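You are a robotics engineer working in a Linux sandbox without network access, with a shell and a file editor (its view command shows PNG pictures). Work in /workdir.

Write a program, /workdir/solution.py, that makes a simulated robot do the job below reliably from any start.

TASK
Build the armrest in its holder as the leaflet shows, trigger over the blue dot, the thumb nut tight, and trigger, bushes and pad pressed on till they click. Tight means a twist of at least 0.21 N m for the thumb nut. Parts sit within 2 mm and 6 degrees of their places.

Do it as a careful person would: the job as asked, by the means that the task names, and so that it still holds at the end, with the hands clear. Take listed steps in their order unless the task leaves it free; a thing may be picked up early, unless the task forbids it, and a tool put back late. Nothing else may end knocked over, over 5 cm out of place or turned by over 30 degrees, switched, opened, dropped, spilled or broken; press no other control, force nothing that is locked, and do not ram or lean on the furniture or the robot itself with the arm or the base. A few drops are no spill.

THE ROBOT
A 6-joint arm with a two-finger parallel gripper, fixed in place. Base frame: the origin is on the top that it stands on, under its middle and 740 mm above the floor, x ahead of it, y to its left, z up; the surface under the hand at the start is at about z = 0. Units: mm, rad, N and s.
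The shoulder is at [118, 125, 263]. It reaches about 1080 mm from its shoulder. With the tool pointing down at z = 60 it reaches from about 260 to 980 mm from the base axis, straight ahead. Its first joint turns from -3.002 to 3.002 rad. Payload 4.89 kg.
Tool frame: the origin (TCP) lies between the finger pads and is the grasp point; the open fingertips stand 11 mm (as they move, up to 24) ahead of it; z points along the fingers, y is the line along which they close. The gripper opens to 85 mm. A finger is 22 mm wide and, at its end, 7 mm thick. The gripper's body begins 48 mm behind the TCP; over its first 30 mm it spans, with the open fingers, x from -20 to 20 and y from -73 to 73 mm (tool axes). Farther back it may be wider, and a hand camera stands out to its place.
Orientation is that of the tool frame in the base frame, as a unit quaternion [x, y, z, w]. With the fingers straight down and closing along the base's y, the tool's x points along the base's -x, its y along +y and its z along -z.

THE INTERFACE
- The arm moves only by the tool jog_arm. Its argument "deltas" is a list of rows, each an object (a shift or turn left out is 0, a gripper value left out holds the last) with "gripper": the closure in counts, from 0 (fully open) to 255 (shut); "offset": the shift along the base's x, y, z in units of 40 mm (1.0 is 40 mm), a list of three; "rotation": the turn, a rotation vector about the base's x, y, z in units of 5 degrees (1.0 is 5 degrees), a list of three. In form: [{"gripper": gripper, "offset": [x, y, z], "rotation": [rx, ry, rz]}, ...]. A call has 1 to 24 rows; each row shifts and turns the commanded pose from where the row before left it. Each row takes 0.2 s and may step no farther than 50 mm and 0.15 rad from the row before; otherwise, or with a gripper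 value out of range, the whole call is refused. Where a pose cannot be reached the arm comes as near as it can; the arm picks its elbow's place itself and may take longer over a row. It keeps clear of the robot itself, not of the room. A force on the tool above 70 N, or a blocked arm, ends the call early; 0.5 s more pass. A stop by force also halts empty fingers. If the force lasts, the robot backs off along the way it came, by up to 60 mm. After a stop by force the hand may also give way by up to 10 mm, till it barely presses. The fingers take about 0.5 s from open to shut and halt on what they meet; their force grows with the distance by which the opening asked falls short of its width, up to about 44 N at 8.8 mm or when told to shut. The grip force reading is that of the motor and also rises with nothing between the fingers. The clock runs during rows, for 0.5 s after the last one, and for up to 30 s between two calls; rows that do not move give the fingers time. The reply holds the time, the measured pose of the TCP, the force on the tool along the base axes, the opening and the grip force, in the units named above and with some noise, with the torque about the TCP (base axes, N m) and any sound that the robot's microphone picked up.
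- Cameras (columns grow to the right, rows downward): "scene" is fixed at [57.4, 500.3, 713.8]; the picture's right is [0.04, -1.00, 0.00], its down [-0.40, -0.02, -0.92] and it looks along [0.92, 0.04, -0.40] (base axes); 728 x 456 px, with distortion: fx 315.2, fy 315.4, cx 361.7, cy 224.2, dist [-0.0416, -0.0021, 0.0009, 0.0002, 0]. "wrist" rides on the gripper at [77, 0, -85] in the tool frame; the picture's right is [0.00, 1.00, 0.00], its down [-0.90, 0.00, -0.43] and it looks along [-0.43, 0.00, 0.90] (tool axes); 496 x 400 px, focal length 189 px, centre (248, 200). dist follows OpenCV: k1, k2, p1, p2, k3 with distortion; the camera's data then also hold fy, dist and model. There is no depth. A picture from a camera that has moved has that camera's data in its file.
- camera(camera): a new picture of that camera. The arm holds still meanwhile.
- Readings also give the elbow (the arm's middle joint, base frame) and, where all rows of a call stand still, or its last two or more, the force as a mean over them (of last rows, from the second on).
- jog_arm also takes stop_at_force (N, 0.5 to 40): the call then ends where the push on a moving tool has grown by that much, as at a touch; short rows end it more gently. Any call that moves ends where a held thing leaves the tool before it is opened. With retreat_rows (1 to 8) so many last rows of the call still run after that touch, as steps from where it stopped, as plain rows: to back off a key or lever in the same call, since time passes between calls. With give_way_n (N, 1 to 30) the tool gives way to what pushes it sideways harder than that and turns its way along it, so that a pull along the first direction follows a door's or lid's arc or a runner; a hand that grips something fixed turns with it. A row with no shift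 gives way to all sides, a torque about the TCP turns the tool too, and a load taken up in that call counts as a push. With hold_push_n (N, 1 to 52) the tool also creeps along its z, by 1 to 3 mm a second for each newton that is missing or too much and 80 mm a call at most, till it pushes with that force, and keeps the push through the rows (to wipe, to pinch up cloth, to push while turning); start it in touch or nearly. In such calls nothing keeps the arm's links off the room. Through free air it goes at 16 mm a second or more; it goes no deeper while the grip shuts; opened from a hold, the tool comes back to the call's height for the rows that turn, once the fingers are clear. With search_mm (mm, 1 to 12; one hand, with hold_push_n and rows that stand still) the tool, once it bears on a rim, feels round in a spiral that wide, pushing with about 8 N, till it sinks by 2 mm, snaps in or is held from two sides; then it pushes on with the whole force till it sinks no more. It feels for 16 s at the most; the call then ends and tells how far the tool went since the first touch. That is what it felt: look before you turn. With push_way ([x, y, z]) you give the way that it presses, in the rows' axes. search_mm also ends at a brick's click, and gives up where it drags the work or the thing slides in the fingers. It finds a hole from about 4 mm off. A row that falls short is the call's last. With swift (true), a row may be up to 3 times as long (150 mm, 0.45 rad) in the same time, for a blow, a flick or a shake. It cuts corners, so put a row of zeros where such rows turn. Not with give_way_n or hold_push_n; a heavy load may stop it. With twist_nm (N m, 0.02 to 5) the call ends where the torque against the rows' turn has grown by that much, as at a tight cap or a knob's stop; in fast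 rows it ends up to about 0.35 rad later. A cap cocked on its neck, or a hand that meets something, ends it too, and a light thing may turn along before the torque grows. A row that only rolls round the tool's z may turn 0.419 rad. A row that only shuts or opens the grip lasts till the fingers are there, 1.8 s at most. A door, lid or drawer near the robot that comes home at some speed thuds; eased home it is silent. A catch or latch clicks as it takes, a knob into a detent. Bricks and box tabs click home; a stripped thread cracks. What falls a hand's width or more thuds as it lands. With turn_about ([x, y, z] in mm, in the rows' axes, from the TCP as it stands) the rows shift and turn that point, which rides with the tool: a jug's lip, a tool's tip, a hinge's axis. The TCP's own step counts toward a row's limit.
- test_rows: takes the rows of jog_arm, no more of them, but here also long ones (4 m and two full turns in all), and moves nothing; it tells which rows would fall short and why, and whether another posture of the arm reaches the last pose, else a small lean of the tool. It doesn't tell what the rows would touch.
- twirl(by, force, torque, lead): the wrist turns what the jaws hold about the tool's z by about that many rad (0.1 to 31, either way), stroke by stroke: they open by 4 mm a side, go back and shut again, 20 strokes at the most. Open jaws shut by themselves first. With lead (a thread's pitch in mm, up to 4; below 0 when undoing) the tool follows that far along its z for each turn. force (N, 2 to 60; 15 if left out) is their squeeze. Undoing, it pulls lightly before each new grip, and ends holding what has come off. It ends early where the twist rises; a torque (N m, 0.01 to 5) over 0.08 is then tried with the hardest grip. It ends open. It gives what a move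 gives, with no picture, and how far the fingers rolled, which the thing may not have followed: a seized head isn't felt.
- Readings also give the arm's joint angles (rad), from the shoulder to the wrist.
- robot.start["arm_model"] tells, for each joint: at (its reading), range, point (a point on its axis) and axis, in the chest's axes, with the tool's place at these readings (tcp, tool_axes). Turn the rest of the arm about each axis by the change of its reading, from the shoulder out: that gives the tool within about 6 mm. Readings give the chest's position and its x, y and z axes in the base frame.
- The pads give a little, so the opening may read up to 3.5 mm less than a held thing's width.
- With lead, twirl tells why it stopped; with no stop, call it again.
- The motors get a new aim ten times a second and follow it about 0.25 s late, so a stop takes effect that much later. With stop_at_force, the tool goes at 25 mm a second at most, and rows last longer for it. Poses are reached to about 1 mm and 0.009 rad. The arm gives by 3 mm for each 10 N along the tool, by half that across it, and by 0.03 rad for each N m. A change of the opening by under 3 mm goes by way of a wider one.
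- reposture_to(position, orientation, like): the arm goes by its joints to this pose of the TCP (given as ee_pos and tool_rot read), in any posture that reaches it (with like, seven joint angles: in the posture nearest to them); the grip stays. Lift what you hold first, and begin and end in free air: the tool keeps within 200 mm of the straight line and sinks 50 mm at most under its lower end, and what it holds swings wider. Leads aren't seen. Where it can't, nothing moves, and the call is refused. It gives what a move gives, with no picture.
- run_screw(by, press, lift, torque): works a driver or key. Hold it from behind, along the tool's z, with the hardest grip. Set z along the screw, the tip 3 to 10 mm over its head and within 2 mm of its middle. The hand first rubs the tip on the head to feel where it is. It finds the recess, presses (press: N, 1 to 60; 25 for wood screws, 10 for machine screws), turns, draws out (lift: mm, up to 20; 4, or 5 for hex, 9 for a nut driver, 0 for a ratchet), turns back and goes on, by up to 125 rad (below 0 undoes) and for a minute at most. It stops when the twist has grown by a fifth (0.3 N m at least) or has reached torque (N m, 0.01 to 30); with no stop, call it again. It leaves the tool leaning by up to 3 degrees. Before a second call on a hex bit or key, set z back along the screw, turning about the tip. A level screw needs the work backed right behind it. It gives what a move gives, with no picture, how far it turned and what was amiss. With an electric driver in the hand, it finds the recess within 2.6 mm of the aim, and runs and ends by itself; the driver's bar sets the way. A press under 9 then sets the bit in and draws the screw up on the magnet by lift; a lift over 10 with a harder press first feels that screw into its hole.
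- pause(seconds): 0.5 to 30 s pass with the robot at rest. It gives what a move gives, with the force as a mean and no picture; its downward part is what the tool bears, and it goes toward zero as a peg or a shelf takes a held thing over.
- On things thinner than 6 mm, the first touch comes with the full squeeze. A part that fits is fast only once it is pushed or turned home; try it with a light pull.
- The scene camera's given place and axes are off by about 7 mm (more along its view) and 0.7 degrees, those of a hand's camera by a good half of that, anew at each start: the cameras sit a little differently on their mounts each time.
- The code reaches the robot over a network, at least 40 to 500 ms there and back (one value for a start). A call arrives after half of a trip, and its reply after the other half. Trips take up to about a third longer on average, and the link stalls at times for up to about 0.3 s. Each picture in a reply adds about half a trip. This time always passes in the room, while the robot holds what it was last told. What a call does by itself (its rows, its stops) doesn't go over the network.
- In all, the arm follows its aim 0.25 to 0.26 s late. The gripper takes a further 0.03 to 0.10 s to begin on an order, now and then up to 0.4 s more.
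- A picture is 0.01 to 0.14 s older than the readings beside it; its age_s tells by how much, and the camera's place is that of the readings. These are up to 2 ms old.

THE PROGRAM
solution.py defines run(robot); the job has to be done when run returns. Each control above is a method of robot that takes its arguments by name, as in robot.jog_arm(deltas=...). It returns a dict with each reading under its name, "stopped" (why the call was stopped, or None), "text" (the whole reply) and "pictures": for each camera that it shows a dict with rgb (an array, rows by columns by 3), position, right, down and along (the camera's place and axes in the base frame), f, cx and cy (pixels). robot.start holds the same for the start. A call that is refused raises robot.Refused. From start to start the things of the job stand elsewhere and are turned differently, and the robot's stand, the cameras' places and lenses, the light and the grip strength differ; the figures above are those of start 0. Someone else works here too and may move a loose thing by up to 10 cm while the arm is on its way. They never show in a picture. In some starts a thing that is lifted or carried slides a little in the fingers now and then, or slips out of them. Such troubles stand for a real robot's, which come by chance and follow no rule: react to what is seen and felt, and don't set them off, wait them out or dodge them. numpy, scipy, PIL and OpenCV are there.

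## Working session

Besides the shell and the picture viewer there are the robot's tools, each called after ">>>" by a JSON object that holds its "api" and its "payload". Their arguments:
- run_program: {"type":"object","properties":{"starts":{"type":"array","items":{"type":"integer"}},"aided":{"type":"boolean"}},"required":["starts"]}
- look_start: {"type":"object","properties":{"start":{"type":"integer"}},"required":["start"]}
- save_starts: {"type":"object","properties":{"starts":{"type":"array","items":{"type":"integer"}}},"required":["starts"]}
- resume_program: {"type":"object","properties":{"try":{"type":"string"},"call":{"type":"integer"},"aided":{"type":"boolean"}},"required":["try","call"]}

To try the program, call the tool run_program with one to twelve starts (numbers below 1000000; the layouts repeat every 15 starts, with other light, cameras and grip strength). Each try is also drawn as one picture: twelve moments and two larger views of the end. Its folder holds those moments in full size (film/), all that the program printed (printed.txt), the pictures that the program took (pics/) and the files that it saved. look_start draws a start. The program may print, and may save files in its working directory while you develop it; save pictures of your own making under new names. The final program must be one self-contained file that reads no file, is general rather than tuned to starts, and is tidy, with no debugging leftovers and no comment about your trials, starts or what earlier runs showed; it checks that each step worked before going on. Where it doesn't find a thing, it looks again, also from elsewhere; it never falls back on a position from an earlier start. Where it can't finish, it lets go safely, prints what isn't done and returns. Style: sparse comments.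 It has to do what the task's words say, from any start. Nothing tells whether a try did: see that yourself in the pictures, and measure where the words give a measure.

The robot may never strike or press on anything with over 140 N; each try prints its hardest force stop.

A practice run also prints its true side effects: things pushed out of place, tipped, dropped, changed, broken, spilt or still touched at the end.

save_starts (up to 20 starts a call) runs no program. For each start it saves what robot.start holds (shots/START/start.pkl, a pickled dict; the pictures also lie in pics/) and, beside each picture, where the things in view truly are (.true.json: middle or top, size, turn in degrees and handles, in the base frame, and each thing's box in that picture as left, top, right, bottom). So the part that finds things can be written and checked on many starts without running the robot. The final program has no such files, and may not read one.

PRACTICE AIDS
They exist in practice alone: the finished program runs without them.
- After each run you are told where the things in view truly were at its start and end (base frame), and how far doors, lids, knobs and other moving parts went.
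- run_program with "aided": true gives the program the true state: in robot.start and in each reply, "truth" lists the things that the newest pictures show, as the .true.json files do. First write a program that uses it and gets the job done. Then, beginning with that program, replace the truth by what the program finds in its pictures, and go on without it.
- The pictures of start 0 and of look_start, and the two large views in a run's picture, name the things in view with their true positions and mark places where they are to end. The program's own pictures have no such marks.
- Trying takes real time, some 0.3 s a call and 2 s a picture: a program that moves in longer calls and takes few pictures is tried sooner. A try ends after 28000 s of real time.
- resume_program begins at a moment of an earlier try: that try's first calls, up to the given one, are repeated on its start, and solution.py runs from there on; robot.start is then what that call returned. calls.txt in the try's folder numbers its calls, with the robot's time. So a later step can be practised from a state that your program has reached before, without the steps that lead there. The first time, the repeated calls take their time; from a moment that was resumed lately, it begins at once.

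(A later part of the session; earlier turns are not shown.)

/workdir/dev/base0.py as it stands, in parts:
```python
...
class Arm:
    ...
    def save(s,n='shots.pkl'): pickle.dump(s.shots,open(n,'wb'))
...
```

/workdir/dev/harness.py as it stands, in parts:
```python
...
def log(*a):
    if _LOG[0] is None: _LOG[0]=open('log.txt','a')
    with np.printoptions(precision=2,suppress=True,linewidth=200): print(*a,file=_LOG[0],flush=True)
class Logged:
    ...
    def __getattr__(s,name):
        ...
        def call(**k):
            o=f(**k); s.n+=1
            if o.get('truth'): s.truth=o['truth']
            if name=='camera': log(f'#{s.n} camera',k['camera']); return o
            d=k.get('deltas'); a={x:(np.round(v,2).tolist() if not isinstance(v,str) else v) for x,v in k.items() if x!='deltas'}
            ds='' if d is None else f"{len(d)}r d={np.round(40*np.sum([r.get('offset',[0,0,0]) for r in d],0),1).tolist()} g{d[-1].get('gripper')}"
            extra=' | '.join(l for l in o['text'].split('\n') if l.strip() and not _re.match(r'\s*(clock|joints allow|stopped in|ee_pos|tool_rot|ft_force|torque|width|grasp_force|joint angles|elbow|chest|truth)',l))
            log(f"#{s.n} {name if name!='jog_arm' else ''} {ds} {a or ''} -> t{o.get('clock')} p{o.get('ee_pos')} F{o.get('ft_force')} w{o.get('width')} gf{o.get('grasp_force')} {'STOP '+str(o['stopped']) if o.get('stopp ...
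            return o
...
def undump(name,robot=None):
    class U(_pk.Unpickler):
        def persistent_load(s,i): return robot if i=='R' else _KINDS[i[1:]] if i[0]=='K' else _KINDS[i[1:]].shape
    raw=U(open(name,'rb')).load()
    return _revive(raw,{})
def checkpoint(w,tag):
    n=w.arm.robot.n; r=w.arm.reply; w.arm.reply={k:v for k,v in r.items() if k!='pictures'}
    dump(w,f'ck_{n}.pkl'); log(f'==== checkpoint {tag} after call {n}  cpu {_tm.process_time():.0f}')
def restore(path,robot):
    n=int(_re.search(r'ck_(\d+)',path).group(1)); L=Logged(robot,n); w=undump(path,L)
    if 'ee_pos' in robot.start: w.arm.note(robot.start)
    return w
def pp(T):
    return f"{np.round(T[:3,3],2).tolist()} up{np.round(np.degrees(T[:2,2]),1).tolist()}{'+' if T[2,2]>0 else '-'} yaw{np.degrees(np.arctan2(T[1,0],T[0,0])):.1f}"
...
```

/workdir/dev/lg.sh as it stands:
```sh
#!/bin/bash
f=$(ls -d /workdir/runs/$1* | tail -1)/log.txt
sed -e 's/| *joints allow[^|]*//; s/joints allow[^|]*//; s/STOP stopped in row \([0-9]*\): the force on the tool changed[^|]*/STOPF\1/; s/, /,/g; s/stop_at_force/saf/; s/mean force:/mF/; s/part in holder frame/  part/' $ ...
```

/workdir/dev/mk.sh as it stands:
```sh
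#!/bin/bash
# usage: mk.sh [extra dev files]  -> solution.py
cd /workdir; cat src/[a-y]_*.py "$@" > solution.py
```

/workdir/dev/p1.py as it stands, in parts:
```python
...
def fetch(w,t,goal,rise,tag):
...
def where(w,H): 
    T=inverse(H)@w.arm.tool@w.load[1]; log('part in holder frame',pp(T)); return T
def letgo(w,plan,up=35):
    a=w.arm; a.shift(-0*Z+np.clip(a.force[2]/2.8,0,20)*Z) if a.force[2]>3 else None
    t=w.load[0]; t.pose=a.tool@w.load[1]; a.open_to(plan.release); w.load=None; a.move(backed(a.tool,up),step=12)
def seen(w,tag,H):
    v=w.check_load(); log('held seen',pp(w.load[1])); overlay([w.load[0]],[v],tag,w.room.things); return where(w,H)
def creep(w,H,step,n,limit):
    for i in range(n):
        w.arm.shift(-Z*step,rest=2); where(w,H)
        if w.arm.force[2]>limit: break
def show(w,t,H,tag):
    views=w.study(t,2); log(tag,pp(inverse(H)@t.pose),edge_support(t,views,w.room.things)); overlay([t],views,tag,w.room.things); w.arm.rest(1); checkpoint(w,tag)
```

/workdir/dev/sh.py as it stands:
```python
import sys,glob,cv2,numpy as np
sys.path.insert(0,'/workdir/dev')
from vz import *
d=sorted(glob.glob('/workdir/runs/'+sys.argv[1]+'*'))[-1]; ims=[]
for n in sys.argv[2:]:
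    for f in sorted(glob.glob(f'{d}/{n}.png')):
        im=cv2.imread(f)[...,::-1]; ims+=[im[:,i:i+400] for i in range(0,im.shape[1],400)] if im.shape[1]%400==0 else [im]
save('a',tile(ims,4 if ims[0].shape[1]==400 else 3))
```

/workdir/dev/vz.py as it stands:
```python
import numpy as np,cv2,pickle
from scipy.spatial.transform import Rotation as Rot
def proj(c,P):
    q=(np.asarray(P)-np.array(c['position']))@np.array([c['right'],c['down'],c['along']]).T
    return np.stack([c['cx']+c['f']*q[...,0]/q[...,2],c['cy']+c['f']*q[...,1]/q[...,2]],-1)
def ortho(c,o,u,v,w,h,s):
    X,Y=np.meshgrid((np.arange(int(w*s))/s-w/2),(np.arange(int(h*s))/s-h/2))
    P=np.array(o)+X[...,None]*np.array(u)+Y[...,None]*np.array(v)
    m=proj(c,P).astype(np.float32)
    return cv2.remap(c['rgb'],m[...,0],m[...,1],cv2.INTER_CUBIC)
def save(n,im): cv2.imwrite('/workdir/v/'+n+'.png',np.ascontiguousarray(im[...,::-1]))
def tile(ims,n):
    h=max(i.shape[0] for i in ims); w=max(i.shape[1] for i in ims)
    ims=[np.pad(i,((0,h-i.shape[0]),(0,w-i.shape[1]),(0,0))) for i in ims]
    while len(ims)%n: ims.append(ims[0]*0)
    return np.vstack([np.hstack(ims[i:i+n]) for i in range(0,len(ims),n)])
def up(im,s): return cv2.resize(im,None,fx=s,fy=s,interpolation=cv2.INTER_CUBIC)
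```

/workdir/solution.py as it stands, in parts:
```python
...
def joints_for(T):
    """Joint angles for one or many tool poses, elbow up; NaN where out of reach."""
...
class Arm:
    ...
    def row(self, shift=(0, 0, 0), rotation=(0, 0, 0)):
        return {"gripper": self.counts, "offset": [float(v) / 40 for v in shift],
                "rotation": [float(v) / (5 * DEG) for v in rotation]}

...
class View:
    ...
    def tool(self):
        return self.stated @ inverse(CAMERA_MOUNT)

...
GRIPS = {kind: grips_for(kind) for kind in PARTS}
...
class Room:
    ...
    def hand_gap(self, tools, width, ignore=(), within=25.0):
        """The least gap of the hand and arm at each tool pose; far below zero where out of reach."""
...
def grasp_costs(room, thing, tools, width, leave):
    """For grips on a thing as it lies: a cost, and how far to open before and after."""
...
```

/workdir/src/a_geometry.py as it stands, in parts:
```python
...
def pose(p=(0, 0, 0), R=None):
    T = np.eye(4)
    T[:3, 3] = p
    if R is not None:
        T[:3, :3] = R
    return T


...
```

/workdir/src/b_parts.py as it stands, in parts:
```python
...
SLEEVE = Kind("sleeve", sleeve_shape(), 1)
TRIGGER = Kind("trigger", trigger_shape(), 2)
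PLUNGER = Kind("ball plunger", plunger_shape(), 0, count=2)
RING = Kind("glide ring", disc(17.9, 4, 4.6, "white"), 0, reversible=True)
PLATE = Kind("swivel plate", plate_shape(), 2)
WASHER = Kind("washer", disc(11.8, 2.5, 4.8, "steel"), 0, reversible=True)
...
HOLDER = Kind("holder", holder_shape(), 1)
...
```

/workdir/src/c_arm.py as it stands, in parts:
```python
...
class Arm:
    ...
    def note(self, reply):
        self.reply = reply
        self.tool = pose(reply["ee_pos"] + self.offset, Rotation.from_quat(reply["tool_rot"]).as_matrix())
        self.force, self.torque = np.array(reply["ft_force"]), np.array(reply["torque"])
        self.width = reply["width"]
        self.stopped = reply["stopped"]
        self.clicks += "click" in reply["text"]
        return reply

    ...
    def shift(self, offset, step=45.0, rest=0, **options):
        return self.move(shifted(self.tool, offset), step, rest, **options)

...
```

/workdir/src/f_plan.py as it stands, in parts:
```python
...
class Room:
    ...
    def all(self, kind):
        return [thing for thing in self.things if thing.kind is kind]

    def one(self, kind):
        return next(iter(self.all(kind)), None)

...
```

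>>> {"api": "resume_program", "payload": {"try": "009_start7", "call": 99}}

```text
start 7: the program crashed; ended at 172 s after 17 calls; force stops 0; side effects: none; picture: runs/010_start7/film.png
truly, at the start (base frame, mm): armrest column middle [819.0, -277.0, 72.0], turned -148.0 degrees; armrest sleeve middle [703.0, -420.0, 56.0], turned 156.0 degrees; ball plunger middle [217.0, -379.0, 20.0], turned -62.0 degrees; ball plunger middle [530.0, -364.0, 8.0], turned 13.0 degrees; glide ring middle [170.0, -260.0, 26.0], turned -180.0 degrees; swivel plate middle [428.0, -398.0, 9.0], turned 108.0 degrees; steel washer middle [350.0, -335.0, 25.0], turned -180.0 degrees; height trigger middle [398.0, -197.0, 22.0], turned 15.0 degrees; thumb nut middle [594.0, -312.0, 6.0], turned 109.0 degrees; pad bush middle [418.0, -256.0, 8.0], turned 164.0 degrees; pad bush middle [314.0, -227.0, 20.0], turned 57.0 degrees; soft arm pad middle [818.0, -118.0, 23.0], turned 46.0 degrees; sleeve board middle [809.0, -265.0, 19.0], turned -177.0 degrees
truly, at the end (base frame, mm): armrest column middle [510.0, -240.0, 68.0], turned -180.0 degrees; armrest sleeve middle [534.0, -240.0, 113.0], turned 180.0 degrees; ball plunger middle [217.0, -379.0, 20.0], turned -62.0 degrees; ball plunger middle [530.0, -364.0, 8.0], turned 13.0 degrees; glide ring middle [170.0, -260.0, 26.0], turned -180.0 degrees; swivel plate middle [428.0, -398.0, 9.0], turned 108.0 degrees; steel washer middle [350.0, -335.0, 25.0], turned -180.0 degrees; height trigger middle [590.0, -240.0, 132.0], turned 0.0 degrees; thumb nut middle [594.0, -312.0, 6.0], turned 109.0 degrees; pad bush middle [418.0, -256.0, 8.0], turned 164.0 degrees; pad bush middle [314.0, -227.0, 20.0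], turned 57.0 degrees; soft arm pad middle [818.0, -118.0, 23.0], turned 46.0 degrees; sleeve board middle [809.0, -265.0, 19.0], turned -177.0 degrees; small parts board middle [260.0, -340.0, 15.0], turned -180.0 degrees; leaflet middle [386.0, -597.0, 133.0], turned -178.0 degrees
Traceback (most recent call last):
  File "solution.py", line 1180, in run
    w.go(camera_at(t.middle+eye+Z*30,t.middle+Z*15,Z,15*DEG)); overlay([t,s],[w.look()],'side%d'%eye[0],R.things)
    ~~~~^^^^^^^^^^^^^^^^^^^^^^^^^^^^^^^^^^^^^^^^^^^^^^^^^^^^^
  File "solution.py", line 1024, in go
    raise Setback("no clear way for the arm")
<run_path>.Setback: no clear way for the arm
```

```bash
cd /workdir; dev/lg.sh 010 260
```

```text
#100  8r d=[0.0,0.0,-38.0] g255 {'saf': 4} -> t150.6 p[590.8,-239.0,173.9] F[-0.5,-0.3,0.5] w24.2 gf20.8  
  part [81.31,0.77,114.66] up[0.6,-0.5]+ yaw-0.5
#101  3r d=[0.0,0.0,-1.0] g255  -> t151.8 p[590.9,-239.9,172.3] F[1.2,0.6,0.1] w24.2 gf20.6  mF [-0.23,0.25,-0.05]
  part [81.4,-0.12,113.05] up[0.6,-0.5]+ yaw-0.5
#102  3r d=[0.0,0.0,-1.0] g255  -> t152.9 p[590.9,-239.9,172.2] F[-0.3,0.0,-0.6] w24.2 gf20.3  mF [0.01,-0.29,0.0]
  part [81.4,-0.12,112.95] up[0.6,-0.5]+ yaw-0.5
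#103  3r d=[0.0,0.0,-1.0] g255  -> t154.1 p[590.9,-240.0,171.1] F[0.2,0.6,-0.7] w24.2 gf20.7  mF [-0.01,-0.03,-0.29]
  part [81.4,-0.21,111.85] up[0.6,-0.5]+ yaw-0.5
#104  3r d=[0.0,0.0,-1.0] g255  -> t155.3 p[590.5,-239.9,169.4] F[0.0,0.5,0.8] w24.2 gf20.5  mF [-0.51,-0.03,0.48]
  part [80.99,-0.22,110.15] up[0.6,-0.3]+ yaw-0.5
#105  3r d=[0.0,0.0,-1.0] g255  -> t156.5 p[590.3,-239.0,169.1] F[0.2,-0.2,1.8] w24.2 gf20.3  mF [0.4,-0.06,1.71]
  part [80.79,0.68,109.86] up[0.6,-0.3]+ yaw-0.5
#106  3r d=[0.0,0.0,-1.0] g255  -> t157.7 p[590.4,-239.1,168.9] F[0.5,-0.7,2.4] w24.2 gf20.8  mF [0.35,0.2,2.29]
  part [80.89,0.58,109.66] up[0.6,-0.3]+ yaw-0.5
#107  3r d=[0.0,0.0,-1.0] g255  -> t158.9 p[590.6,-239.3,167.8] F[0.0,0.7,2.2] w24.2 gf21.0  mF [0.89,0.27,3.37] | heard: snap
  part [81.08,0.5,108.56] up[0.6,-0.5]+ yaw-0.5
#108  3r d=[0.0,0.0,-1.0] g255  -> t160.1 p[591.3,-239.2,167.4] F[1.2,0.2,6.4] w24.2 gf20.9  mF [1.34,-0.2,7.09]
  part [81.66,0.61,108.16] up[0.7,-0.5]+ yaw-0.3
#109  5r d=[0.0,0.0,0.0] g255 {'hold_push_n': 10} -> t161.7 p[591.5,-239.4,167.2] F[2.0,0.9,8.5] w24.2 gf20.2  mF [2.28,0.42,8.65]
  part [81.98,0.41,107.95] up[0.6,-0.5]+ yaw-0.5
#110  5r d=[0.0,0.0,0.0] g255 {'hold_push_n': 20} -> t163.2 p[593.2,-239.8,165.7] F[5.3,-0.3,19.7] w24.2 gf21.1  mF [5.01,0.15,17.44]
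  part [84.14,-0.46,106.44] up[0.2,0.0]+ yaw-0.3
#111  5r d=[0.0,0.0,0.0] g255 {'hold_push_n': 30} -> t164.8 p[594.0,-240.0,165.0] F[4.3,1.1,31.1] w24.2 gf20.8  mF [4.49,0.94,28.51]
  part [84.82,-0.53,105.73] up[0.3,-0.1]+ yaw-0.3
#112  5r d=[0.0,0.0,0.0] g255 {'hold_push_n': 40} -> t166.4 p[594.3,-240.5,164.8] F[6.0,1.7,38.0] w24.2 gf20.6  mF [5.03,1.88,37.74]
  part [85.12,-1.03,105.53] up[0.3,-0.1]+ yaw-0.5
#113  5r d=[0.0,0.0,0.0] g255 {'hold_push_n': 50} -> t168.0 p[595.0,-241.0,164.6] F[4.4,2.6,49.3] w24.2 gf20.4  mF [4.32,2.43,48.33]
  part [85.58,-1.53,105.32] up[0.5,-0.1]+ yaw-0.6
clock: 168.0
ee_pos: [595.0,-241.0,164.6]
tool_rot: [0.005,1.0,-0.002,-0.002]
ft_force: [4.4,2.6,49.3]
mF [4.32,2.43,48.33]
torque: [0.29,0.33,-0.12]
width: 24.2
grasp_force: 20.4
joint angles: [-0.651,0.407,0.0,1.848,2.253,1.576,-0.642]
elbow: [196.5,-98.4,652.5]

chest position: [-0.3,0.1,262.8]
chest axes: [[1.0,0.0,0.0009],[0.0,1.0,-0.0004],[-0.0009,0.0004,1.0]]
#114  5r d=[0.0,0.0,0.0] g255 {'hold_push_n': 1} -> t169.6 p[591.5,-239.6,166.9] F[2.6,-0.4,3.6] w24.2 gf20.8  mF [3.65,-0.68,12.02]
  part [82.21,-0.14,107.65] up[0.4,-0.1]+ yaw-0.3
#115  1r d=[0.0,0.0,0.0] g129  -> t170.6 p[590.7,-238.4,165.7] F[0.4,0.8,-0.4] w42.0 gf0.1  mF [0.49,-0.28,0.94]
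#116  3r d=[0.4,0.1,35.0] g129  -> t171.8 p[590.2,-237.1,201.7] F[0.0,0.1,-0.8] w42.0 gf0.0  
```

View /workdir/runs/010_start7/film.png

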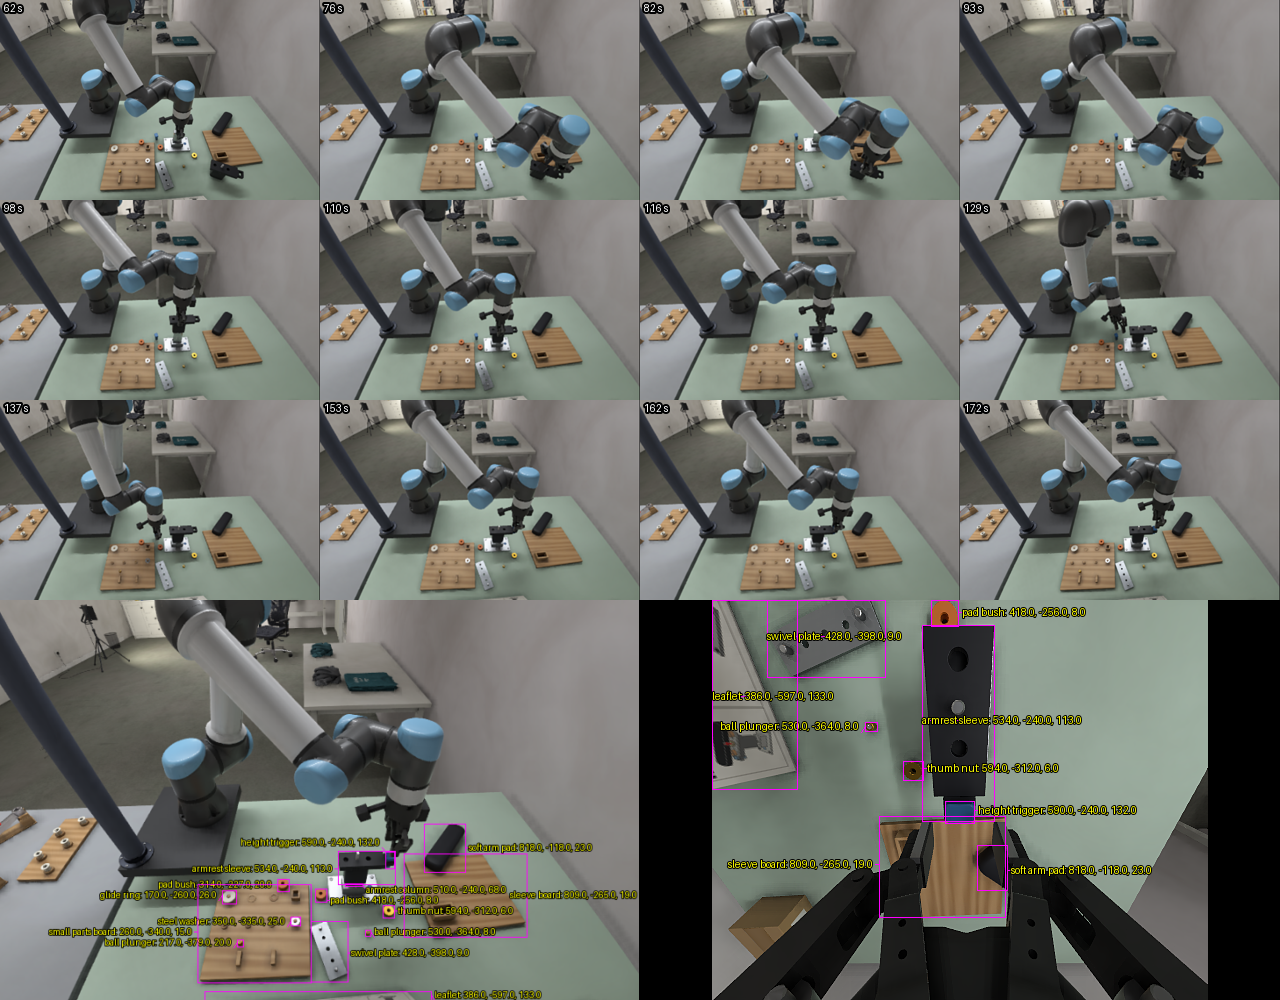

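```bash
cd /workdir; grep -o "heard.*" runs/009_start7/log.txt runs/007_start7/log.txt; sed -i 's/self.clicks += "click" in reply\["text"\]/self.clicks += "snap" in reply["text"] or "click" in reply["text"]/' src/c_arm.py
python3 - <<'E'
s=open('/workdir/dev/harness.py').read()
s=s.replace("{'STOP '+str(o['stopped']) if o.get('stopped') else ''} {extra[:400]}","{'STOP '+str(o['stopped'])[:70] if o.get('stopped') else ''} | {extra[:400]}")
s=s.replace("""for l in o['text'].split('\\n') if l.strip() and""","""for l in o['text'].split('\\n') if l.strip() and l!=o.get('stopped') and""")
open('/workdir/dev/harness.py','w').write(s)
E
cat > dev/t2.py <<'E'
def run(robot):
    w=restore('/workdir/runs/009_start7/ck_120.pkl',robot); R=w.room; a=w.arm; H=R.one(HOLDER).pose
    s=R.one(SLEEVE); t=R.one(TRIGGER); s.pose=H@pose([0,0,57]); t.pose=s.pose@pose([80,0,53]); show(w,s,H,'sleeve_again'); S=s.pose
    log('S',pp(S))
    for k,(p,x) in enumerate(zip(R.all(PLUNGER),(-28,28))):
        plan=fetch(w,p,S@pose([x,0,82]),15,f'plunger{k}'); checkpoint(w,'plunger hover')
        a.shift(-Z*25,step=3,stop_at_force=3); where(w,S); creep(w,S,1,4,4); seen(w,f'plunger{k}_down',S)
        letgo(w,plan); p.pose=S@pose([x,0,76]); show(w,p,S,f'plunger{k}_in')
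    for kind,z,rise in [(RING,90,28),(PLATE,91,28),(WASHER,101,18)]:
        p=R.one(kind); n=kind.name.split()[-1]
        plan=fetch(w,p,S@pose([0,0,z]),rise,n); checkpoint(w,n+' hover')
        a.shift(-Z*(rise+10),step=4,stop_at_force=3); where(w,S); creep(w,S,1,4,4); seen(w,n+'_down',S)
        letgo(w,plan); p.pose=S@pose([0,0,{RING:87,PLATE:91,WASHER:98}[kind]]); show(w,p,S,n+'_in')
E
dev/mk.sh dev/harness.py dev/p1.py dev/t2.py
```

```text
runs/009_start7/log.txt:heard: snap
```

>>> {"api": "resume_program", "payload": {"try": "009_start7", "call": 120}}

```text
start 7: the program crashed; ended at 278 s after 83 calls; force stops 0; side effects: none; picture: runs/011_start7/film.png
truly, at the start (base frame, mm): armrest column middle [819.0, -277.0, 72.0], turned -148.0 degrees; armrest sleeve middle [703.0, -420.0, 56.0], turned 156.0 degrees; ball plunger middle [217.0, -379.0, 20.0], turned -62.0 degrees; ball plunger middle [530.0, -364.0, 8.0], turned 13.0 degrees; glide ring middle [170.0, -260.0, 26.0], turned -180.0 degrees; swivel plate middle [428.0, -398.0, 9.0], turned 108.0 degrees; steel washer middle [350.0, -335.0, 25.0], turned -180.0 degrees; height trigger middle [398.0, -197.0, 22.0], turned 15.0 degrees; thumb nut middle [594.0, -312.0, 6.0], turned 109.0 degrees; pad bush middle [418.0, -256.0, 8.0], turned 164.0 degrees; pad bush middle [314.0, -227.0, 20.0], turned 57.0 degrees; soft arm pad middle [818.0, -118.0, 23.0], turned 46.0 degrees; sleeve board middle [809.0, -265.0, 19.0], turned -177.0 degrees
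truly, at the end (base frame, mm): armrest column middle [510.0, -240.0, 68.0], turned 180.0 degrees; armrest sleeve middle [533.0, -240.0, 113.0], turned 180.0 degrees; ball plunger middle [537.0, -240.0, 143.0], turned -29.0 degrees; ball plunger middle [480.0, -240.0, 147.0], turned 14.0 degrees; glide ring middle [170.0, -260.0, 26.0], turned -180.0 degrees; swivel plate middle [428.0, -398.0, 9.0], turned 108.0 degrees; steel washer middle [350.0, -335.0, 25.0], turned -180.0 degrees; height trigger middle [589.0, -240.0, 132.0], turned 0.0 degrees; thumb nut middle [594.0, -312.0, 6.0], turned 109.0 degrees; pad bush middle [418.0, -256.0, 8.0], turned 164.0 degrees; pad bush middle [314.0, -227.0, 20.0], turned 57.0 degrees; soft arm pad middle [818.0, -118.0, 23.0], turned 46.0 degrees; small parts board middle [260.0, -340.0, 15.0], turned -180.0 degrees; leaflet middle [386.0, -597.0, 133.0], turned -178.0 degrees
Traceback (most recent call last):
  File "solution.py", line 1177, in run
    plan=fetch(w,p,S@pose([0,0,z]),rise,n); checkpoint(w,n+' hover')
  File "solution.py", line 1147, in fetch
    t0=_tm.time(); plan=plan_move(w.room,t,[g for g in GRIPS[t.kind] if g.exact],variants(t.kind,goal),rise); log('plan',_tm.time()-t0,pp(plan.grip.pose),plan.opening,plan.release)
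                                                                                                                                          ^^^^^^^^^
AttributeError: 'NoneType' object has no attribute 'grip'
```

```bash
cd /workdir; dev/lg.sh 011 170 | grep -v camera; python3 dev/sh.py 011 sleeve_again plunger0_study plunger0_held1 plunger0_down plunger0_in plunger1_held1 plunger1_down plunger1_in ring_study
```

```text
#121  10r d=[-89.2,-10.8,26.3] g129  -> t175.4 p[542.0,-228.6,186.3] F[0.0,-0.8,-0.5] w41.9 gf0.2  | 
#123  12r d=[5.3,34.7,-15.6] g129  -> t178.7 p[549.1,-190.9,170.2] F[-0.4,0.1,-0.8] w41.9 gf0.0  | 
sleeve_again [-1.22,-0.49,57.44] up[0.7,-0.0]+ yaw0.0 0.8299454359630395
#125  1r d=[0.0,0.0,0.0] g129  -> t179.7 p[549.1,-190.9,170.2] F[0.5,-0.1,-0.6] w41.9 gf0.1  | mF [-0.18,0.03,0.45]
==== checkpoint sleeve_again after call 125  cpu 1
S [509.19,-240.37,57.27] up[0.4,0.2]+ yaw0.0
#126  15r d=[-19.4,-139.0,-125.3] g129  -> t183.5 p[531.5,-333.0,45.9] F[-0.1,-0.5,0.5] w41.9 gf0.1  | 
#128  24r d=[15.5,-61.4,-1.0] g129  -> t189.1 p[543.2,-394.5,44.8] F[0.9,-0.4,-0.7] w41.9 gf0.1  | 
plunger0 study [530.4,-364.6,0.0] up[0.0,0.0]+ yaw0.0 -> [530.3,-364.6,0.9] up[0.5,-0.7]+ yaw5.2 support 0.8140928292806864
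plan 0.2572503089904785 [0.0,0.0,30.1] up[0.0,0.0]- yaw135.0 30.0 30.0
#130  1r d=[0.0,0.0,0.0] g164  -> t190.5 p[543.2,-394.3,44.9] F[0.4,0.3,0.4] w30.0 gf0.1  | mF [-0.16,0.23,-0.24]
#131  6r d=[-13.0,29.0,21.3] g164  -> t192.3 p[532.2,-365.6,66.1] F[0.6,-0.1,0.4] w30.0 gf0.0  | 
#132  3r d=[-2.3,0.7,-26.9] g164 {'saf': 6} -> t194.0 p[528.9,-364.9,37.8] F[-0.2,-0.2,-1.0] w30.0 gf0.2  | 
#133  1r d=[0.9,-0.0,1.3] g164  -> t194.8 p[529.6,-365.0,39.0] F[0.1,0.1,-0.1] w30.0 gf0.1  | 
#134  2r d=[0.3,0.2,-7.8] g164 {'saf': 6} -> t195.8 p[530.6,-364.1,32.3] F[-0.2,0.6,-0.4] w30.0 gf0.0  | 
#135  1r d=[-0.5,-0.5,-0.8] g164  -> t196.6 p[529.2,-364.9,31.2] F[-0.3,-0.3,-0.7] w30.0 gf0.1  | 
#136  1r d=[0.5,0.1,0.0] g164  -> t197.3 p[529.2,-364.9,31.2] F[0.2,0.6,-0.8] w30.0 gf0.0  | 
#137  1r d=[0.5,0.1,0.0] g164  -> t198.1 p[530.4,-365.1,31.3] F[0.3,-0.7,0.2] w30.0 gf0.1  | 
#138  1r d=[-0.4,0.2,-0.1] g164  -> t198.9 p[530.3,-364.2,32.2] F[0.2,-1.0,0.8] w30.0 gf0.0  | 
#139  1r d=[-0.3,-0.4,-0.7] g164  -> t199.7 p[530.5,-364.2,31.2] F[-0.1,-0.7,0.1] w30.0 gf0.1  | 
#140  1r d=[0.0,0.0,0.0] g255  -> t200.9 p[530.5,-364.2,31.2] F[-0.9,0.5,0.4] w11.7 gf21.0  | mF [0.23,-0.13,-0.15]
#141  2r d=[0.0,0.0,0.0] g255  -> t201.9 p[530.5,-364.2,31.2] F[0.1,-0.8,0.3] w11.7 gf20.8  | mF [0.33,0.07,-0.34]
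held [0.16,-0.99,30.08] up[-0.1,0.2]- yaw135.0
held seen [0.15,-0.98,30.68] up[-0.1,0.2]- yaw135.0
#143  3r d=[0.0,0.0,25.0] g255  -> t203.2 p[528.9,-364.5,53.9] F[-0.7,-0.7,-0.9] w11.7 gf20.9  | 
#144  11r d=[-47.0,125.3,131.4] g255  -> t206.2 p[481.7,-237.9,188.9] F[-0.9,0.3,1.2] w11.7 gf20.6  | 
held seen [0.14,-0.99,30.83] up[-0.0,0.2]- yaw135.0
#146  1r d=[0.3,-1.2,-3.1] g255  -> t207.1 p[482.7,-240.1,185.1] F[-0.1,0.1,-0.9] w11.7 gf21.2  | 
#147  1r d=[-0.5,0.6,0.3] g255  -> t207.9 p[482.7,-239.0,185.1] F[0.0,-0.4,-0.2] w11.7 gf21.0  | 
#148  1r d=[-0.5,-0.2,0.3] g255  -> t208.7 p[481.2,-239.6,185.5] F[0.3,-0.3,0.1] w11.7 gf20.9  | 
#149  1r d=[0.6,0.2,-0.0] g255  -> t209.5 p[482.1,-239.7,185.7] F[-0.8,0.1,-0.5] w11.7 gf20.5  | 
#150  1r d=[-0.1,0.3,-0.2] g255  -> t210.3 p[482.0,-239.8,185.7] F[-0.2,-0.1,0.0] w11.7 gf20.4  | 
#151  1r d=[-0.0,0.4,-0.2] g255  -> t211.1 p[483.1,-238.4,184.4] F[-0.5,-0.1,-0.3] w11.7 gf20.3  | 
==== checkpoint plunger hover after call 151  cpu 2
#152  9r d=[0.0,0.0,-25.0] g255 {'saf': 3} -> t212.7 p[483.1,-238.7,175.0] F[0.3,-0.3,0.7] w11.7 gf20.4 STOPF5| 
  part [-26.88,0.41,86.54] up[-0.1,0.2]+ yaw0.3
#153  3r d=[0.0,0.0,-1.0] g255  -> t213.9 p[483.1,-238.8,174.9] F[-0.4,0.4,3.3] w11.7 gf20.8  | mF [-0.33,0.13,2.27]
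  part [-26.88,0.31,86.44] up[-0.1,0.2]+ yaw0.3
#154  3r d=[0.0,0.0,-1.0] g255  -> t215.1 p[482.6,-239.0,174.7] F[1.1,0.8,4.0] w11.7 gf20.9  | mF [0.6,-0.05,4.12]
  part [-27.3,0.15,86.23] up[-0.2,0.2]+ yaw0.3
#155  3r d=[0.0,0.0,-1.0] g255  -> t216.2 p[482.8,-239.2,174.5] F[-1.1,1.5,6.5] w11.7 gf20.4  | mF [-1.2,0.65,7.61]
  part [-27.18,-0.08,86.03] up[-0.1,0.2]+ yaw0.3
held seen [0.14,-1.01,31.07] up[-0.1,0.2]- yaw135.0
  part [-27.24,-0.11,85.8] up[0.0,0.2]+ yaw0.3
#157  1r d=[0.0,0.0,2.3] g255  -> t217.2 p[482.9,-239.2,174.8] F[-0.1,0.4,0.9] w11.7 gf20.4  | 
#158  1r d=[0.0,0.0,0.0] g164  -> t218.2 p[482.9,-239.2,174.7] F[0.1,-0.6,0.1] w30.8 gf0.0  | mF [0.04,0.12,0.2]
#159  3r d=[0.1,0.2,35.0] g164  -> t219.3 p[482.7,-237.6,209.4] F[0.2,0.0,0.2] w30.8 gf0.0  | 
#160  10r d=[-1.6,-26.9,-23.9] g164  -> t222.1 p[481.5,-263.2,187.0] F[0.1,0.0,-0.8] w30.8 gf0.0  | 
#162  14r d=[-24.9,23.3,-1.5] g164  -> t225.6 p[456.3,-241.1,184.1] F[0.2,0.4,0.3] w30.8 gf0.0  | 
plunger0_in [-26.67,-2.03,76.33] up[-0.7,8.2]+ yaw-10.9 0.23345179408188996
#164  1r d=[0.0,0.0,0.0] g164  -> t226.6 p[455.9,-241.4,183.6] F[0.4,-0.7,-0.1] w30.8 gf0.1  | mF [0.17,0.0,0.08]
==== checkpoint plunger0_in after call 164  cpu 2
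#165  13r d=[-274.0,-137.4,-126.8] g164  -> t229.9 p[180.2,-380.9,57.5] F[-0.3,-0.2,1.0] w30.8 gf0.2  | 
#167  17r d=[36.2,-22.5,6.6] g164  -> t234.1 p[219.9,-402.7,62.6] F[0.6,-0.3,0.2] w30.8 gf0.1  | 
plunger1 study [217.0,-379.0,12.0] up[0.0,0.0]+ yaw0.0 -> [217.76,-379.24,12.14] up[-0.5,-0.3]+ yaw-4.0 support 0.7424548894407792
plan 0.2589693069458008 [0.0,0.0,30.1] up[0.0,0.0]- yaw105.0 30.0 30.0
#169  1r d=[0.0,0.0,0.0] g164  -> t235.3 p[219.8,-402.6,62.5] F[-0.3,-0.4,0.1] w30.8 gf0.0  | mF [-0.15,0.39,0.36]
#170  6r d=[-3.2,23.3,14.9] g164  -> t237.1 p[215.0,-379.4,78.8] F[0.2,-1.0,0.1] w30.8 gf0.0  | 
#171  3r d=[1.9,0.2,-28.4] g164 {'saf': 6} -> t238.8 p[216.3,-378.4,49.4] F[-0.6,1.0,0.7] w30.8 gf0.1  | 
#172  1r d=[0.4,-0.6,0.7] g164  -> t239.6 p[217.2,-379.2,49.3] F[-0.1,0.4,-0.7] w30.8 gf0.1  | 
#173  2r d=[-0.3,0.0,-6.9] g164 {'saf': 6} -> t240.6 p[216.7,-378.1,43.5] F[-0.3,0.2,-0.7] w30.8 gf0.0  | 
#174  1r d=[0.2,-1.0,-1.0] g164  -> t241.4 p[216.7,-379.1,42.5] F[0.4,0.2,0.0] w30.8 gf0.1  | 
#175  1r d=[0.0,0.0,0.0] g255  -> t242.4 p[216.0,-379.1,42.3] F[0.5,0.0,-0.5] w12.1 gf20.5  | mF [-0.02,0.15,0.12]
#176  2r d=[0.0,0.0,0.0] g255  -> t243.4 p[216.0,-379.1,42.3] F[-0.6,0.1,-0.4] w12.1 gf20.8  | mF [-0.22,0.48,0.2]
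held [-0.11,0.97,29.99] up[-0.3,-0.1]- yaw105.1
held seen [-0.1,0.95,29.7] up[-0.3,-0.1]- yaw105.1
#178  3r d=[0.0,0.0,25.0] g255  -> t244.7 p[216.5,-379.2,68.0] F[-0.1,0.8,0.3] w12.1 gf21.2  | 
#179  16r d=[320.0,139.1,116.0] g255  -> t248.6 p[536.6,-241.4,182.5] F[-0.1,-1.0,0.4] w12.1 gf19.8  | 
held seen [-0.1,0.96,30.26] up[-0.2,-0.1]- yaw105.1
#181  1r d=[-0.1,1.1,1.8] g255  -> t249.5 p[536.8,-240.3,183.7] F[-0.1,-0.1,-0.3] w12.1 gf20.4  | 
#182  1r d=[-0.2,0.1,0.6] g255  -> t250.3 p[536.8,-239.2,185.9] F[0.0,-0.3,0.6] w12.1 gf20.8  | 
#183  1r d=[-0.2,-0.9,-1.2] g255  -> t251.1 p[536.9,-240.0,184.4] F[-0.1,0.4,-0.7] w12.1 gf21.0  | 
#184  1r d=[-0.3,-0.1,0.1] g255  -> t251.9 p[537.0,-239.9,184.5] F[-0.3,0.0,0.5] w12.1 gf20.9  | 
#185  1r d=[-0.3,-0.2,0.0] g255  -> t252.7 p[535.6,-241.1,184.5] F[0.2,-0.2,-0.7] w12.1 gf20.9  | 
#186  1r d=[0.7,0.6,0.0] g255  -> t253.5 p[536.8,-240.9,184.4] F[0.4,0.5,0.0] w12.1 gf21.3  | 
==== checkpoint plunger hover after call 186  cpu 3
#187  9r d=[0.0,0.0,-25.0] g255 {'saf': 3} -> t255.3 p[537.4,-239.9,173.6] F[1.0,0.3,0.0] w12.1 gf20.6 STOPF6| 
  part [28.74,0.23,86.07] up[0.2,0.0]+ yaw29.8
#188  3r d=[0.0,0.0,-1.0] g255  -> t256.5 p[537.4,-240.0,172.4] F[0.1,0.4,-0.5] w12.1 gf20.6  | mF [0.5,-0.23,0.39]
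  part [28.75,0.13,84.87] up[0.2,0.0]+ yaw29.8
#189  3r d=[0.0,0.0,-1.0] g255  -> t257.6 p[537.5,-240.9,171.2] F[0.7,-0.5,-0.8] w12.1 gf20.9  | mF [0.28,0.31,-0.31]
  part [28.86,-0.76,83.66] up[0.2,0.0]+ yaw29.8
#190  3r d=[0.0,0.0,-1.0] g255  -> t258.8 p[537.5,-240.9,171.2] F[0.2,-0.3,0.2] w12.1 gf21.3  | mF [0.46,0.45,-0.27]
  part [28.86,-0.76,83.66] up[0.2,0.0]+ yaw29.8
#191  3r d=[0.0,0.0,-1.0] g255  -> t260.0 p[537.2,-241.0,170.2] F[0.2,0.0,-0.5] w12.1 gf20.5  | mF [0.03,0.56,-0.46]
  part [28.57,-0.86,82.66] up[0.2,0.0]+ yaw29.8
held seen [-0.1,0.96,30.87] up[-0.2,-0.1]- yaw105.1
  part [28.57,-0.85,82.06] up[0.2,0.0]+ yaw29.8
#193  1r d=[0.0,0.0,0.0] g164  -> t261.1 p[537.2,-241.0,170.1] F[-0.3,-0.2,-0.3] w30.6 gf0.0  | mF [-0.1,-0.11,-0.04]
#194  3r d=[0.3,0.3,35.0] g164  -> t262.3 p[537.3,-240.6,205.1] F[-0.3,-0.4,-0.6] w30.6 gf0.0  | 
#195  9r d=[-0.2,-23.8,-19.9] g164  -> t264.8 p[537.0,-263.1,184.5] F[0.1,-0.3,0.0] w30.6 gf0.1  | 
#197  17r d=[14.1,23.3,5.1] g164  -> t269.0 p[549.7,-242.3,191.6] F[0.1,-0.1,0.2] w30.6 gf0.1  | 
plunger1_in [28.04,-0.24,77.96] up[-0.0,1.0]+ yaw-2.2 0.6140130135783922
#199  1r d=[0.0,0.0,0.0] g164  -> t270.0 p[549.6,-242.4,191.7] F[-0.7,0.8,-0.8] w30.6 gf0.1  | mF [-0.08,-0.09,-0.17]
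==== checkpoint plunger1_in after call 199  cpu 3
#200  19r d=[-358.5,-55.0,-135.9] g164  -> t274.5 p[194.3,-294.5,55.7] F[1.0,-0.5,0.2] w30.6 gf0.0  | 
#202  14r d=[21.3,-0.6,28.4] g164  -> t278.1 p[214.1,-295.3,82.7] F[0.8,-0.3,-0.6] w30.6 gf0.0  | 
ring study [170.0,-260.0,24.0] up[0.0,0.0]+ yaw0.0 -> [170.63,-260.22,24.11] up[-0.2,0.2]+ yaw0.4 support 0.8108280796601981
```

View /workdir/v/a.png

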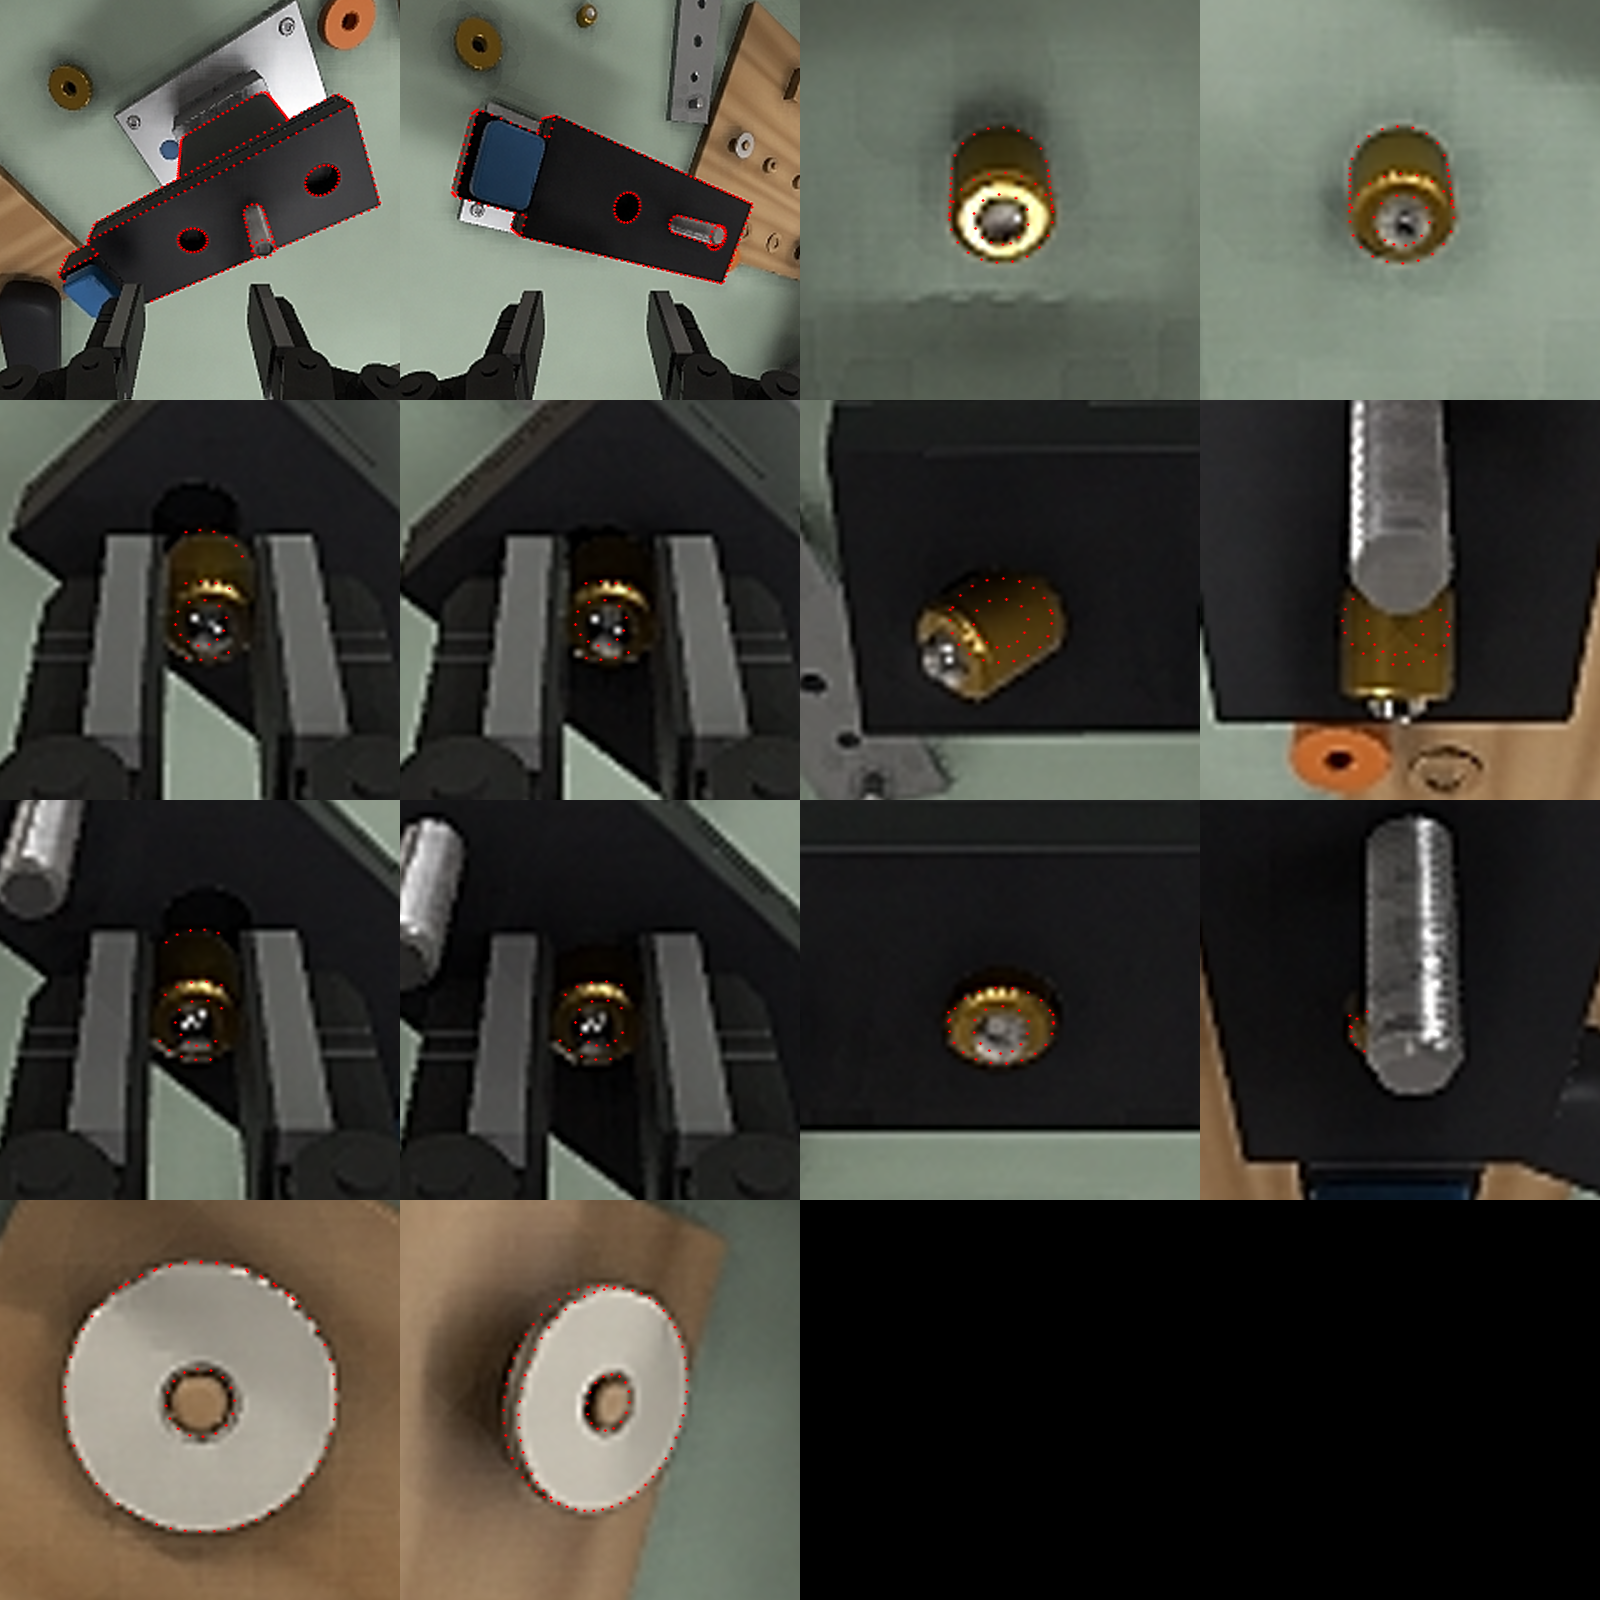

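```bash
cd /workdir; cat > dev/d1.py <<'E'
import sys; sys.path.insert(0,'/workdir')
from solution import *
w=undump('runs/011_start7/ck_199.pkl'); R=w.room; t=R.one(RING); S=R.one(SLEEVE).pose
G=[g for g in GRIPS[RING] if g.exact and g.cost==0]; L=np.array([g.pose for g in G])
T=t.pose@L; print(np.round(joints_for(T[:4]),2)); print(np.round(R.hand_gap(T,36,[t],3.0),1)); print(np.round(R.hand_gap(T,50,[],3.0),1)); print(grasp_costs(R,t,T,36,25*Z))
t.pose=S@pose([0,0,90]); T=t.pose@L;print(np.round(R.hand_gap(T,36,[t],3.0),1));print(np.round(R.hand_gap(T,50,[],3.0),1)); print(grasp_costs(R,t,T,36,25*Z))
E
python3 dev/d1.py
cat > dev/t2.py <<'E'
def run(robot):
    w=restore('/workdir/runs/011_start7/ck_151.pkl',robot); R=w.room; a=w.arm; a.shift(Z*15); rec=[]
    for ax in (X,Y,Z):
        for sg in (1,-1,1):
            for i in range(9):
                a.run([a.row(ax*sg*0.3)]); rec.append(np.r_[ax*sg*0.3,a.reply['ee_pos'],a.reply['joint angles']])
    np.save('rec.npy',rec)
E
dev/mk.sh dev/harness.py dev/p1.py dev/t2.py
```

```text
[[-1.67  0.24  2.78  3.02  1.57 -1.67]
 [-1.67  0.24  2.78  3.02  1.57  1.48]
 [-1.67  0.24  2.78  3.02  1.57 -1.93]
 [-1.67  0.24  2.78  3.02  1.57  1.21]]
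[  -9.    -9.   -13.1  -13.1  -13.1  -13.1   -9.8   -9.8   -2.1   -2.1
 -100.     2.1 -100.     2.1    2.1    2.1    2.1    2.1    2.1    2.1
   -0.1   -0.1   -1.5   -1.5]
[  -9.    -9.   -18.2  -18.2  -17.8  -17.8  -10.7  -10.7   -2.1   -2.1
 -100.     2.1 -100.     2.1    2.1    2.1    2.1    2.1    2.1    2.1
   -0.1   -0.1   -1.5   -1.5]
(array([inf, inf, inf, inf, inf, inf, inf, inf, inf, inf, inf, inf, inf,
       inf, inf, inf, inf, inf, inf, inf, inf, inf, inf, inf]), array([0., 0., 0., 0., 0., 0., 0., 0., 0., 0., 0., 0., 0., 0., 0., 0., 0.,
       0., 0., 0., 0., 0., 0., 0.]))
[   1.5    1.5    1.5    1.5    1.5    1.5    1.5    1.5   -1.5   -1.5
   -1.5   -1.5   -1.5   -1.5   -1.5   -1.5   -1.4   -1.4 -100.     1.5
    1.5    1.5    1.5    1.5]
[   3.     3.     3.     3.     3.     3.     3.     3.     0.1    0.1
   -2.2   -2.2   -1.7   -1.7   -2.2   -2.2    0.1    0.1 -100.     3.
    3.     3.     3.     3. ]
(array([0.11284986, 0.54823919, 0.15211977, 0.31919607, 0.19138967,
       0.27992617, 0.23065958, 0.24065626,        inf,        inf,
              inf,        inf,        inf,        inf,        inf,
              inf,        inf,        inf,        inf, 0.00503681,
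       1.15037778, 0.03431004, 0.84930849, 0.07357995]), array([54., 54., 54., 54., 54., 54., 54., 54.,  0.,  0.,  0.,  0.,  0.,
        0.,  0.,  0.,  0.,  0.,  0., 54., 54., 54., 54., 54.]))
```

>>> {"api": "resume_program", "payload": {"try": "011_start7", "call": 151}}

```text
start 7: the program ran to its end; ended at 276 s after 82 calls; force stops 0; side effects: arm plunger is still touched; picture: runs/012_start7/film.png
truly, at the start (base frame, mm): armrest column middle [819.0, -277.0, 72.0], turned -148.0 degrees; armrest sleeve middle [703.0, -420.0, 56.0], turned 156.0 degrees; ball plunger middle [217.0, -379.0, 20.0], turned -62.0 degrees; ball plunger middle [530.0, -364.0, 8.0], turned 13.0 degrees; glide ring middle [170.0, -260.0, 26.0], turned -180.0 degrees; swivel plate middle [428.0, -398.0, 9.0], turned 108.0 degrees; steel washer middle [350.0, -335.0, 25.0], turned -180.0 degrees; height trigger middle [398.0, -197.0, 22.0], turned 15.0 degrees; thumb nut middle [594.0, -312.0, 6.0], turned 109.0 degrees; pad bush middle [418.0, -256.0, 8.0], turned 164.0 degrees; pad bush middle [314.0, -227.0, 20.0], turned 57.0 degrees; soft arm pad middle [818.0, -118.0, 23.0], turned 46.0 degrees; sleeve board middle [809.0, -265.0, 19.0], turned -177.0 degrees
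truly, at the end (base frame, mm): armrest column middle [510.0, -240.0, 68.0], turned -180.0 degrees; armrest sleeve middle [533.0, -240.0, 113.0], turned -180.0 degrees; ball plunger middle [217.0, -379.0, 20.0], turned -62.0 degrees; ball plunger middle [485.0, -237.0, 179.0], turned 8.0 degrees; glide ring middle [170.0, -260.0, 26.0], turned -180.0 degrees; swivel plate middle [428.0, -398.0, 9.0], turned 108.0 degrees; steel washer middle [350.0, -335.0, 25.0], turned -180.0 degrees; height trigger middle [589.0, -240.0, 132.0], turned 0.0 degrees; thumb nut middle [594.0, -312.0, 6.0], turned 109.0 degrees; pad bush middle [418.0, -256.0, 8.0], turned 164.0 degrees; pad bush middle [314.0, -227.0, 20.0], turned 57.0 degrees; soft arm pad middle [818.0, -118.0, 23.0], turned 46.0 degrees; small parts board middle [260.0, -340.0, 15.0], turned -180.0 degrees; sleeve board middle [809.0, -265.0, 19.0], turned -177.0 degrees; leaflet middle [386.0, -597.0, 133.0], turned -178.0 degrees
```

```bash
cd /workdir; cat > dev/d1.py <<'E'
import sys; sys.path.insert(0,'/workdir')
from solution import *
import matplotlib; matplotlib.use('Agg'); import matplotlib.pyplot as plt
r=np.load('runs/012_start7/rec.npy'); c=np.cumsum(r[:,:3],0)+r[0,3:6]; w=undump('runs/011_start7/ck_151.pkl')
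q=np.array([joints_for(pose(p,w.arm.tool[:3,:3])) for p in c]); m=r[:,[6,7,9,10,11,12]]
f,A=plt.subplots(3,3,figsize=(15,10)); A=A.ravel()
for i in range(3): A[i].plot(c[:,i]); A[i].plot(r[:,3+i],'.-')
for i in range(6): A[3+i].plot((q[:,i]-q[0,i])*1e3); A[3+i].plot((m[:,i]-m[0,i])*1e3,'.-')
plt.tight_layout(); plt.savefig('v/a.png',dpi=80)
E
python3 dev/d1.py 2>&1 | tail -3
```

```text
    import matplotlib; matplotlib.use('Agg'); import matplotlib.pyplot as plt
    ^^^^^^^^^^^^^^^^^
ModuleNotFoundError: No module named 'matplotlib'
```

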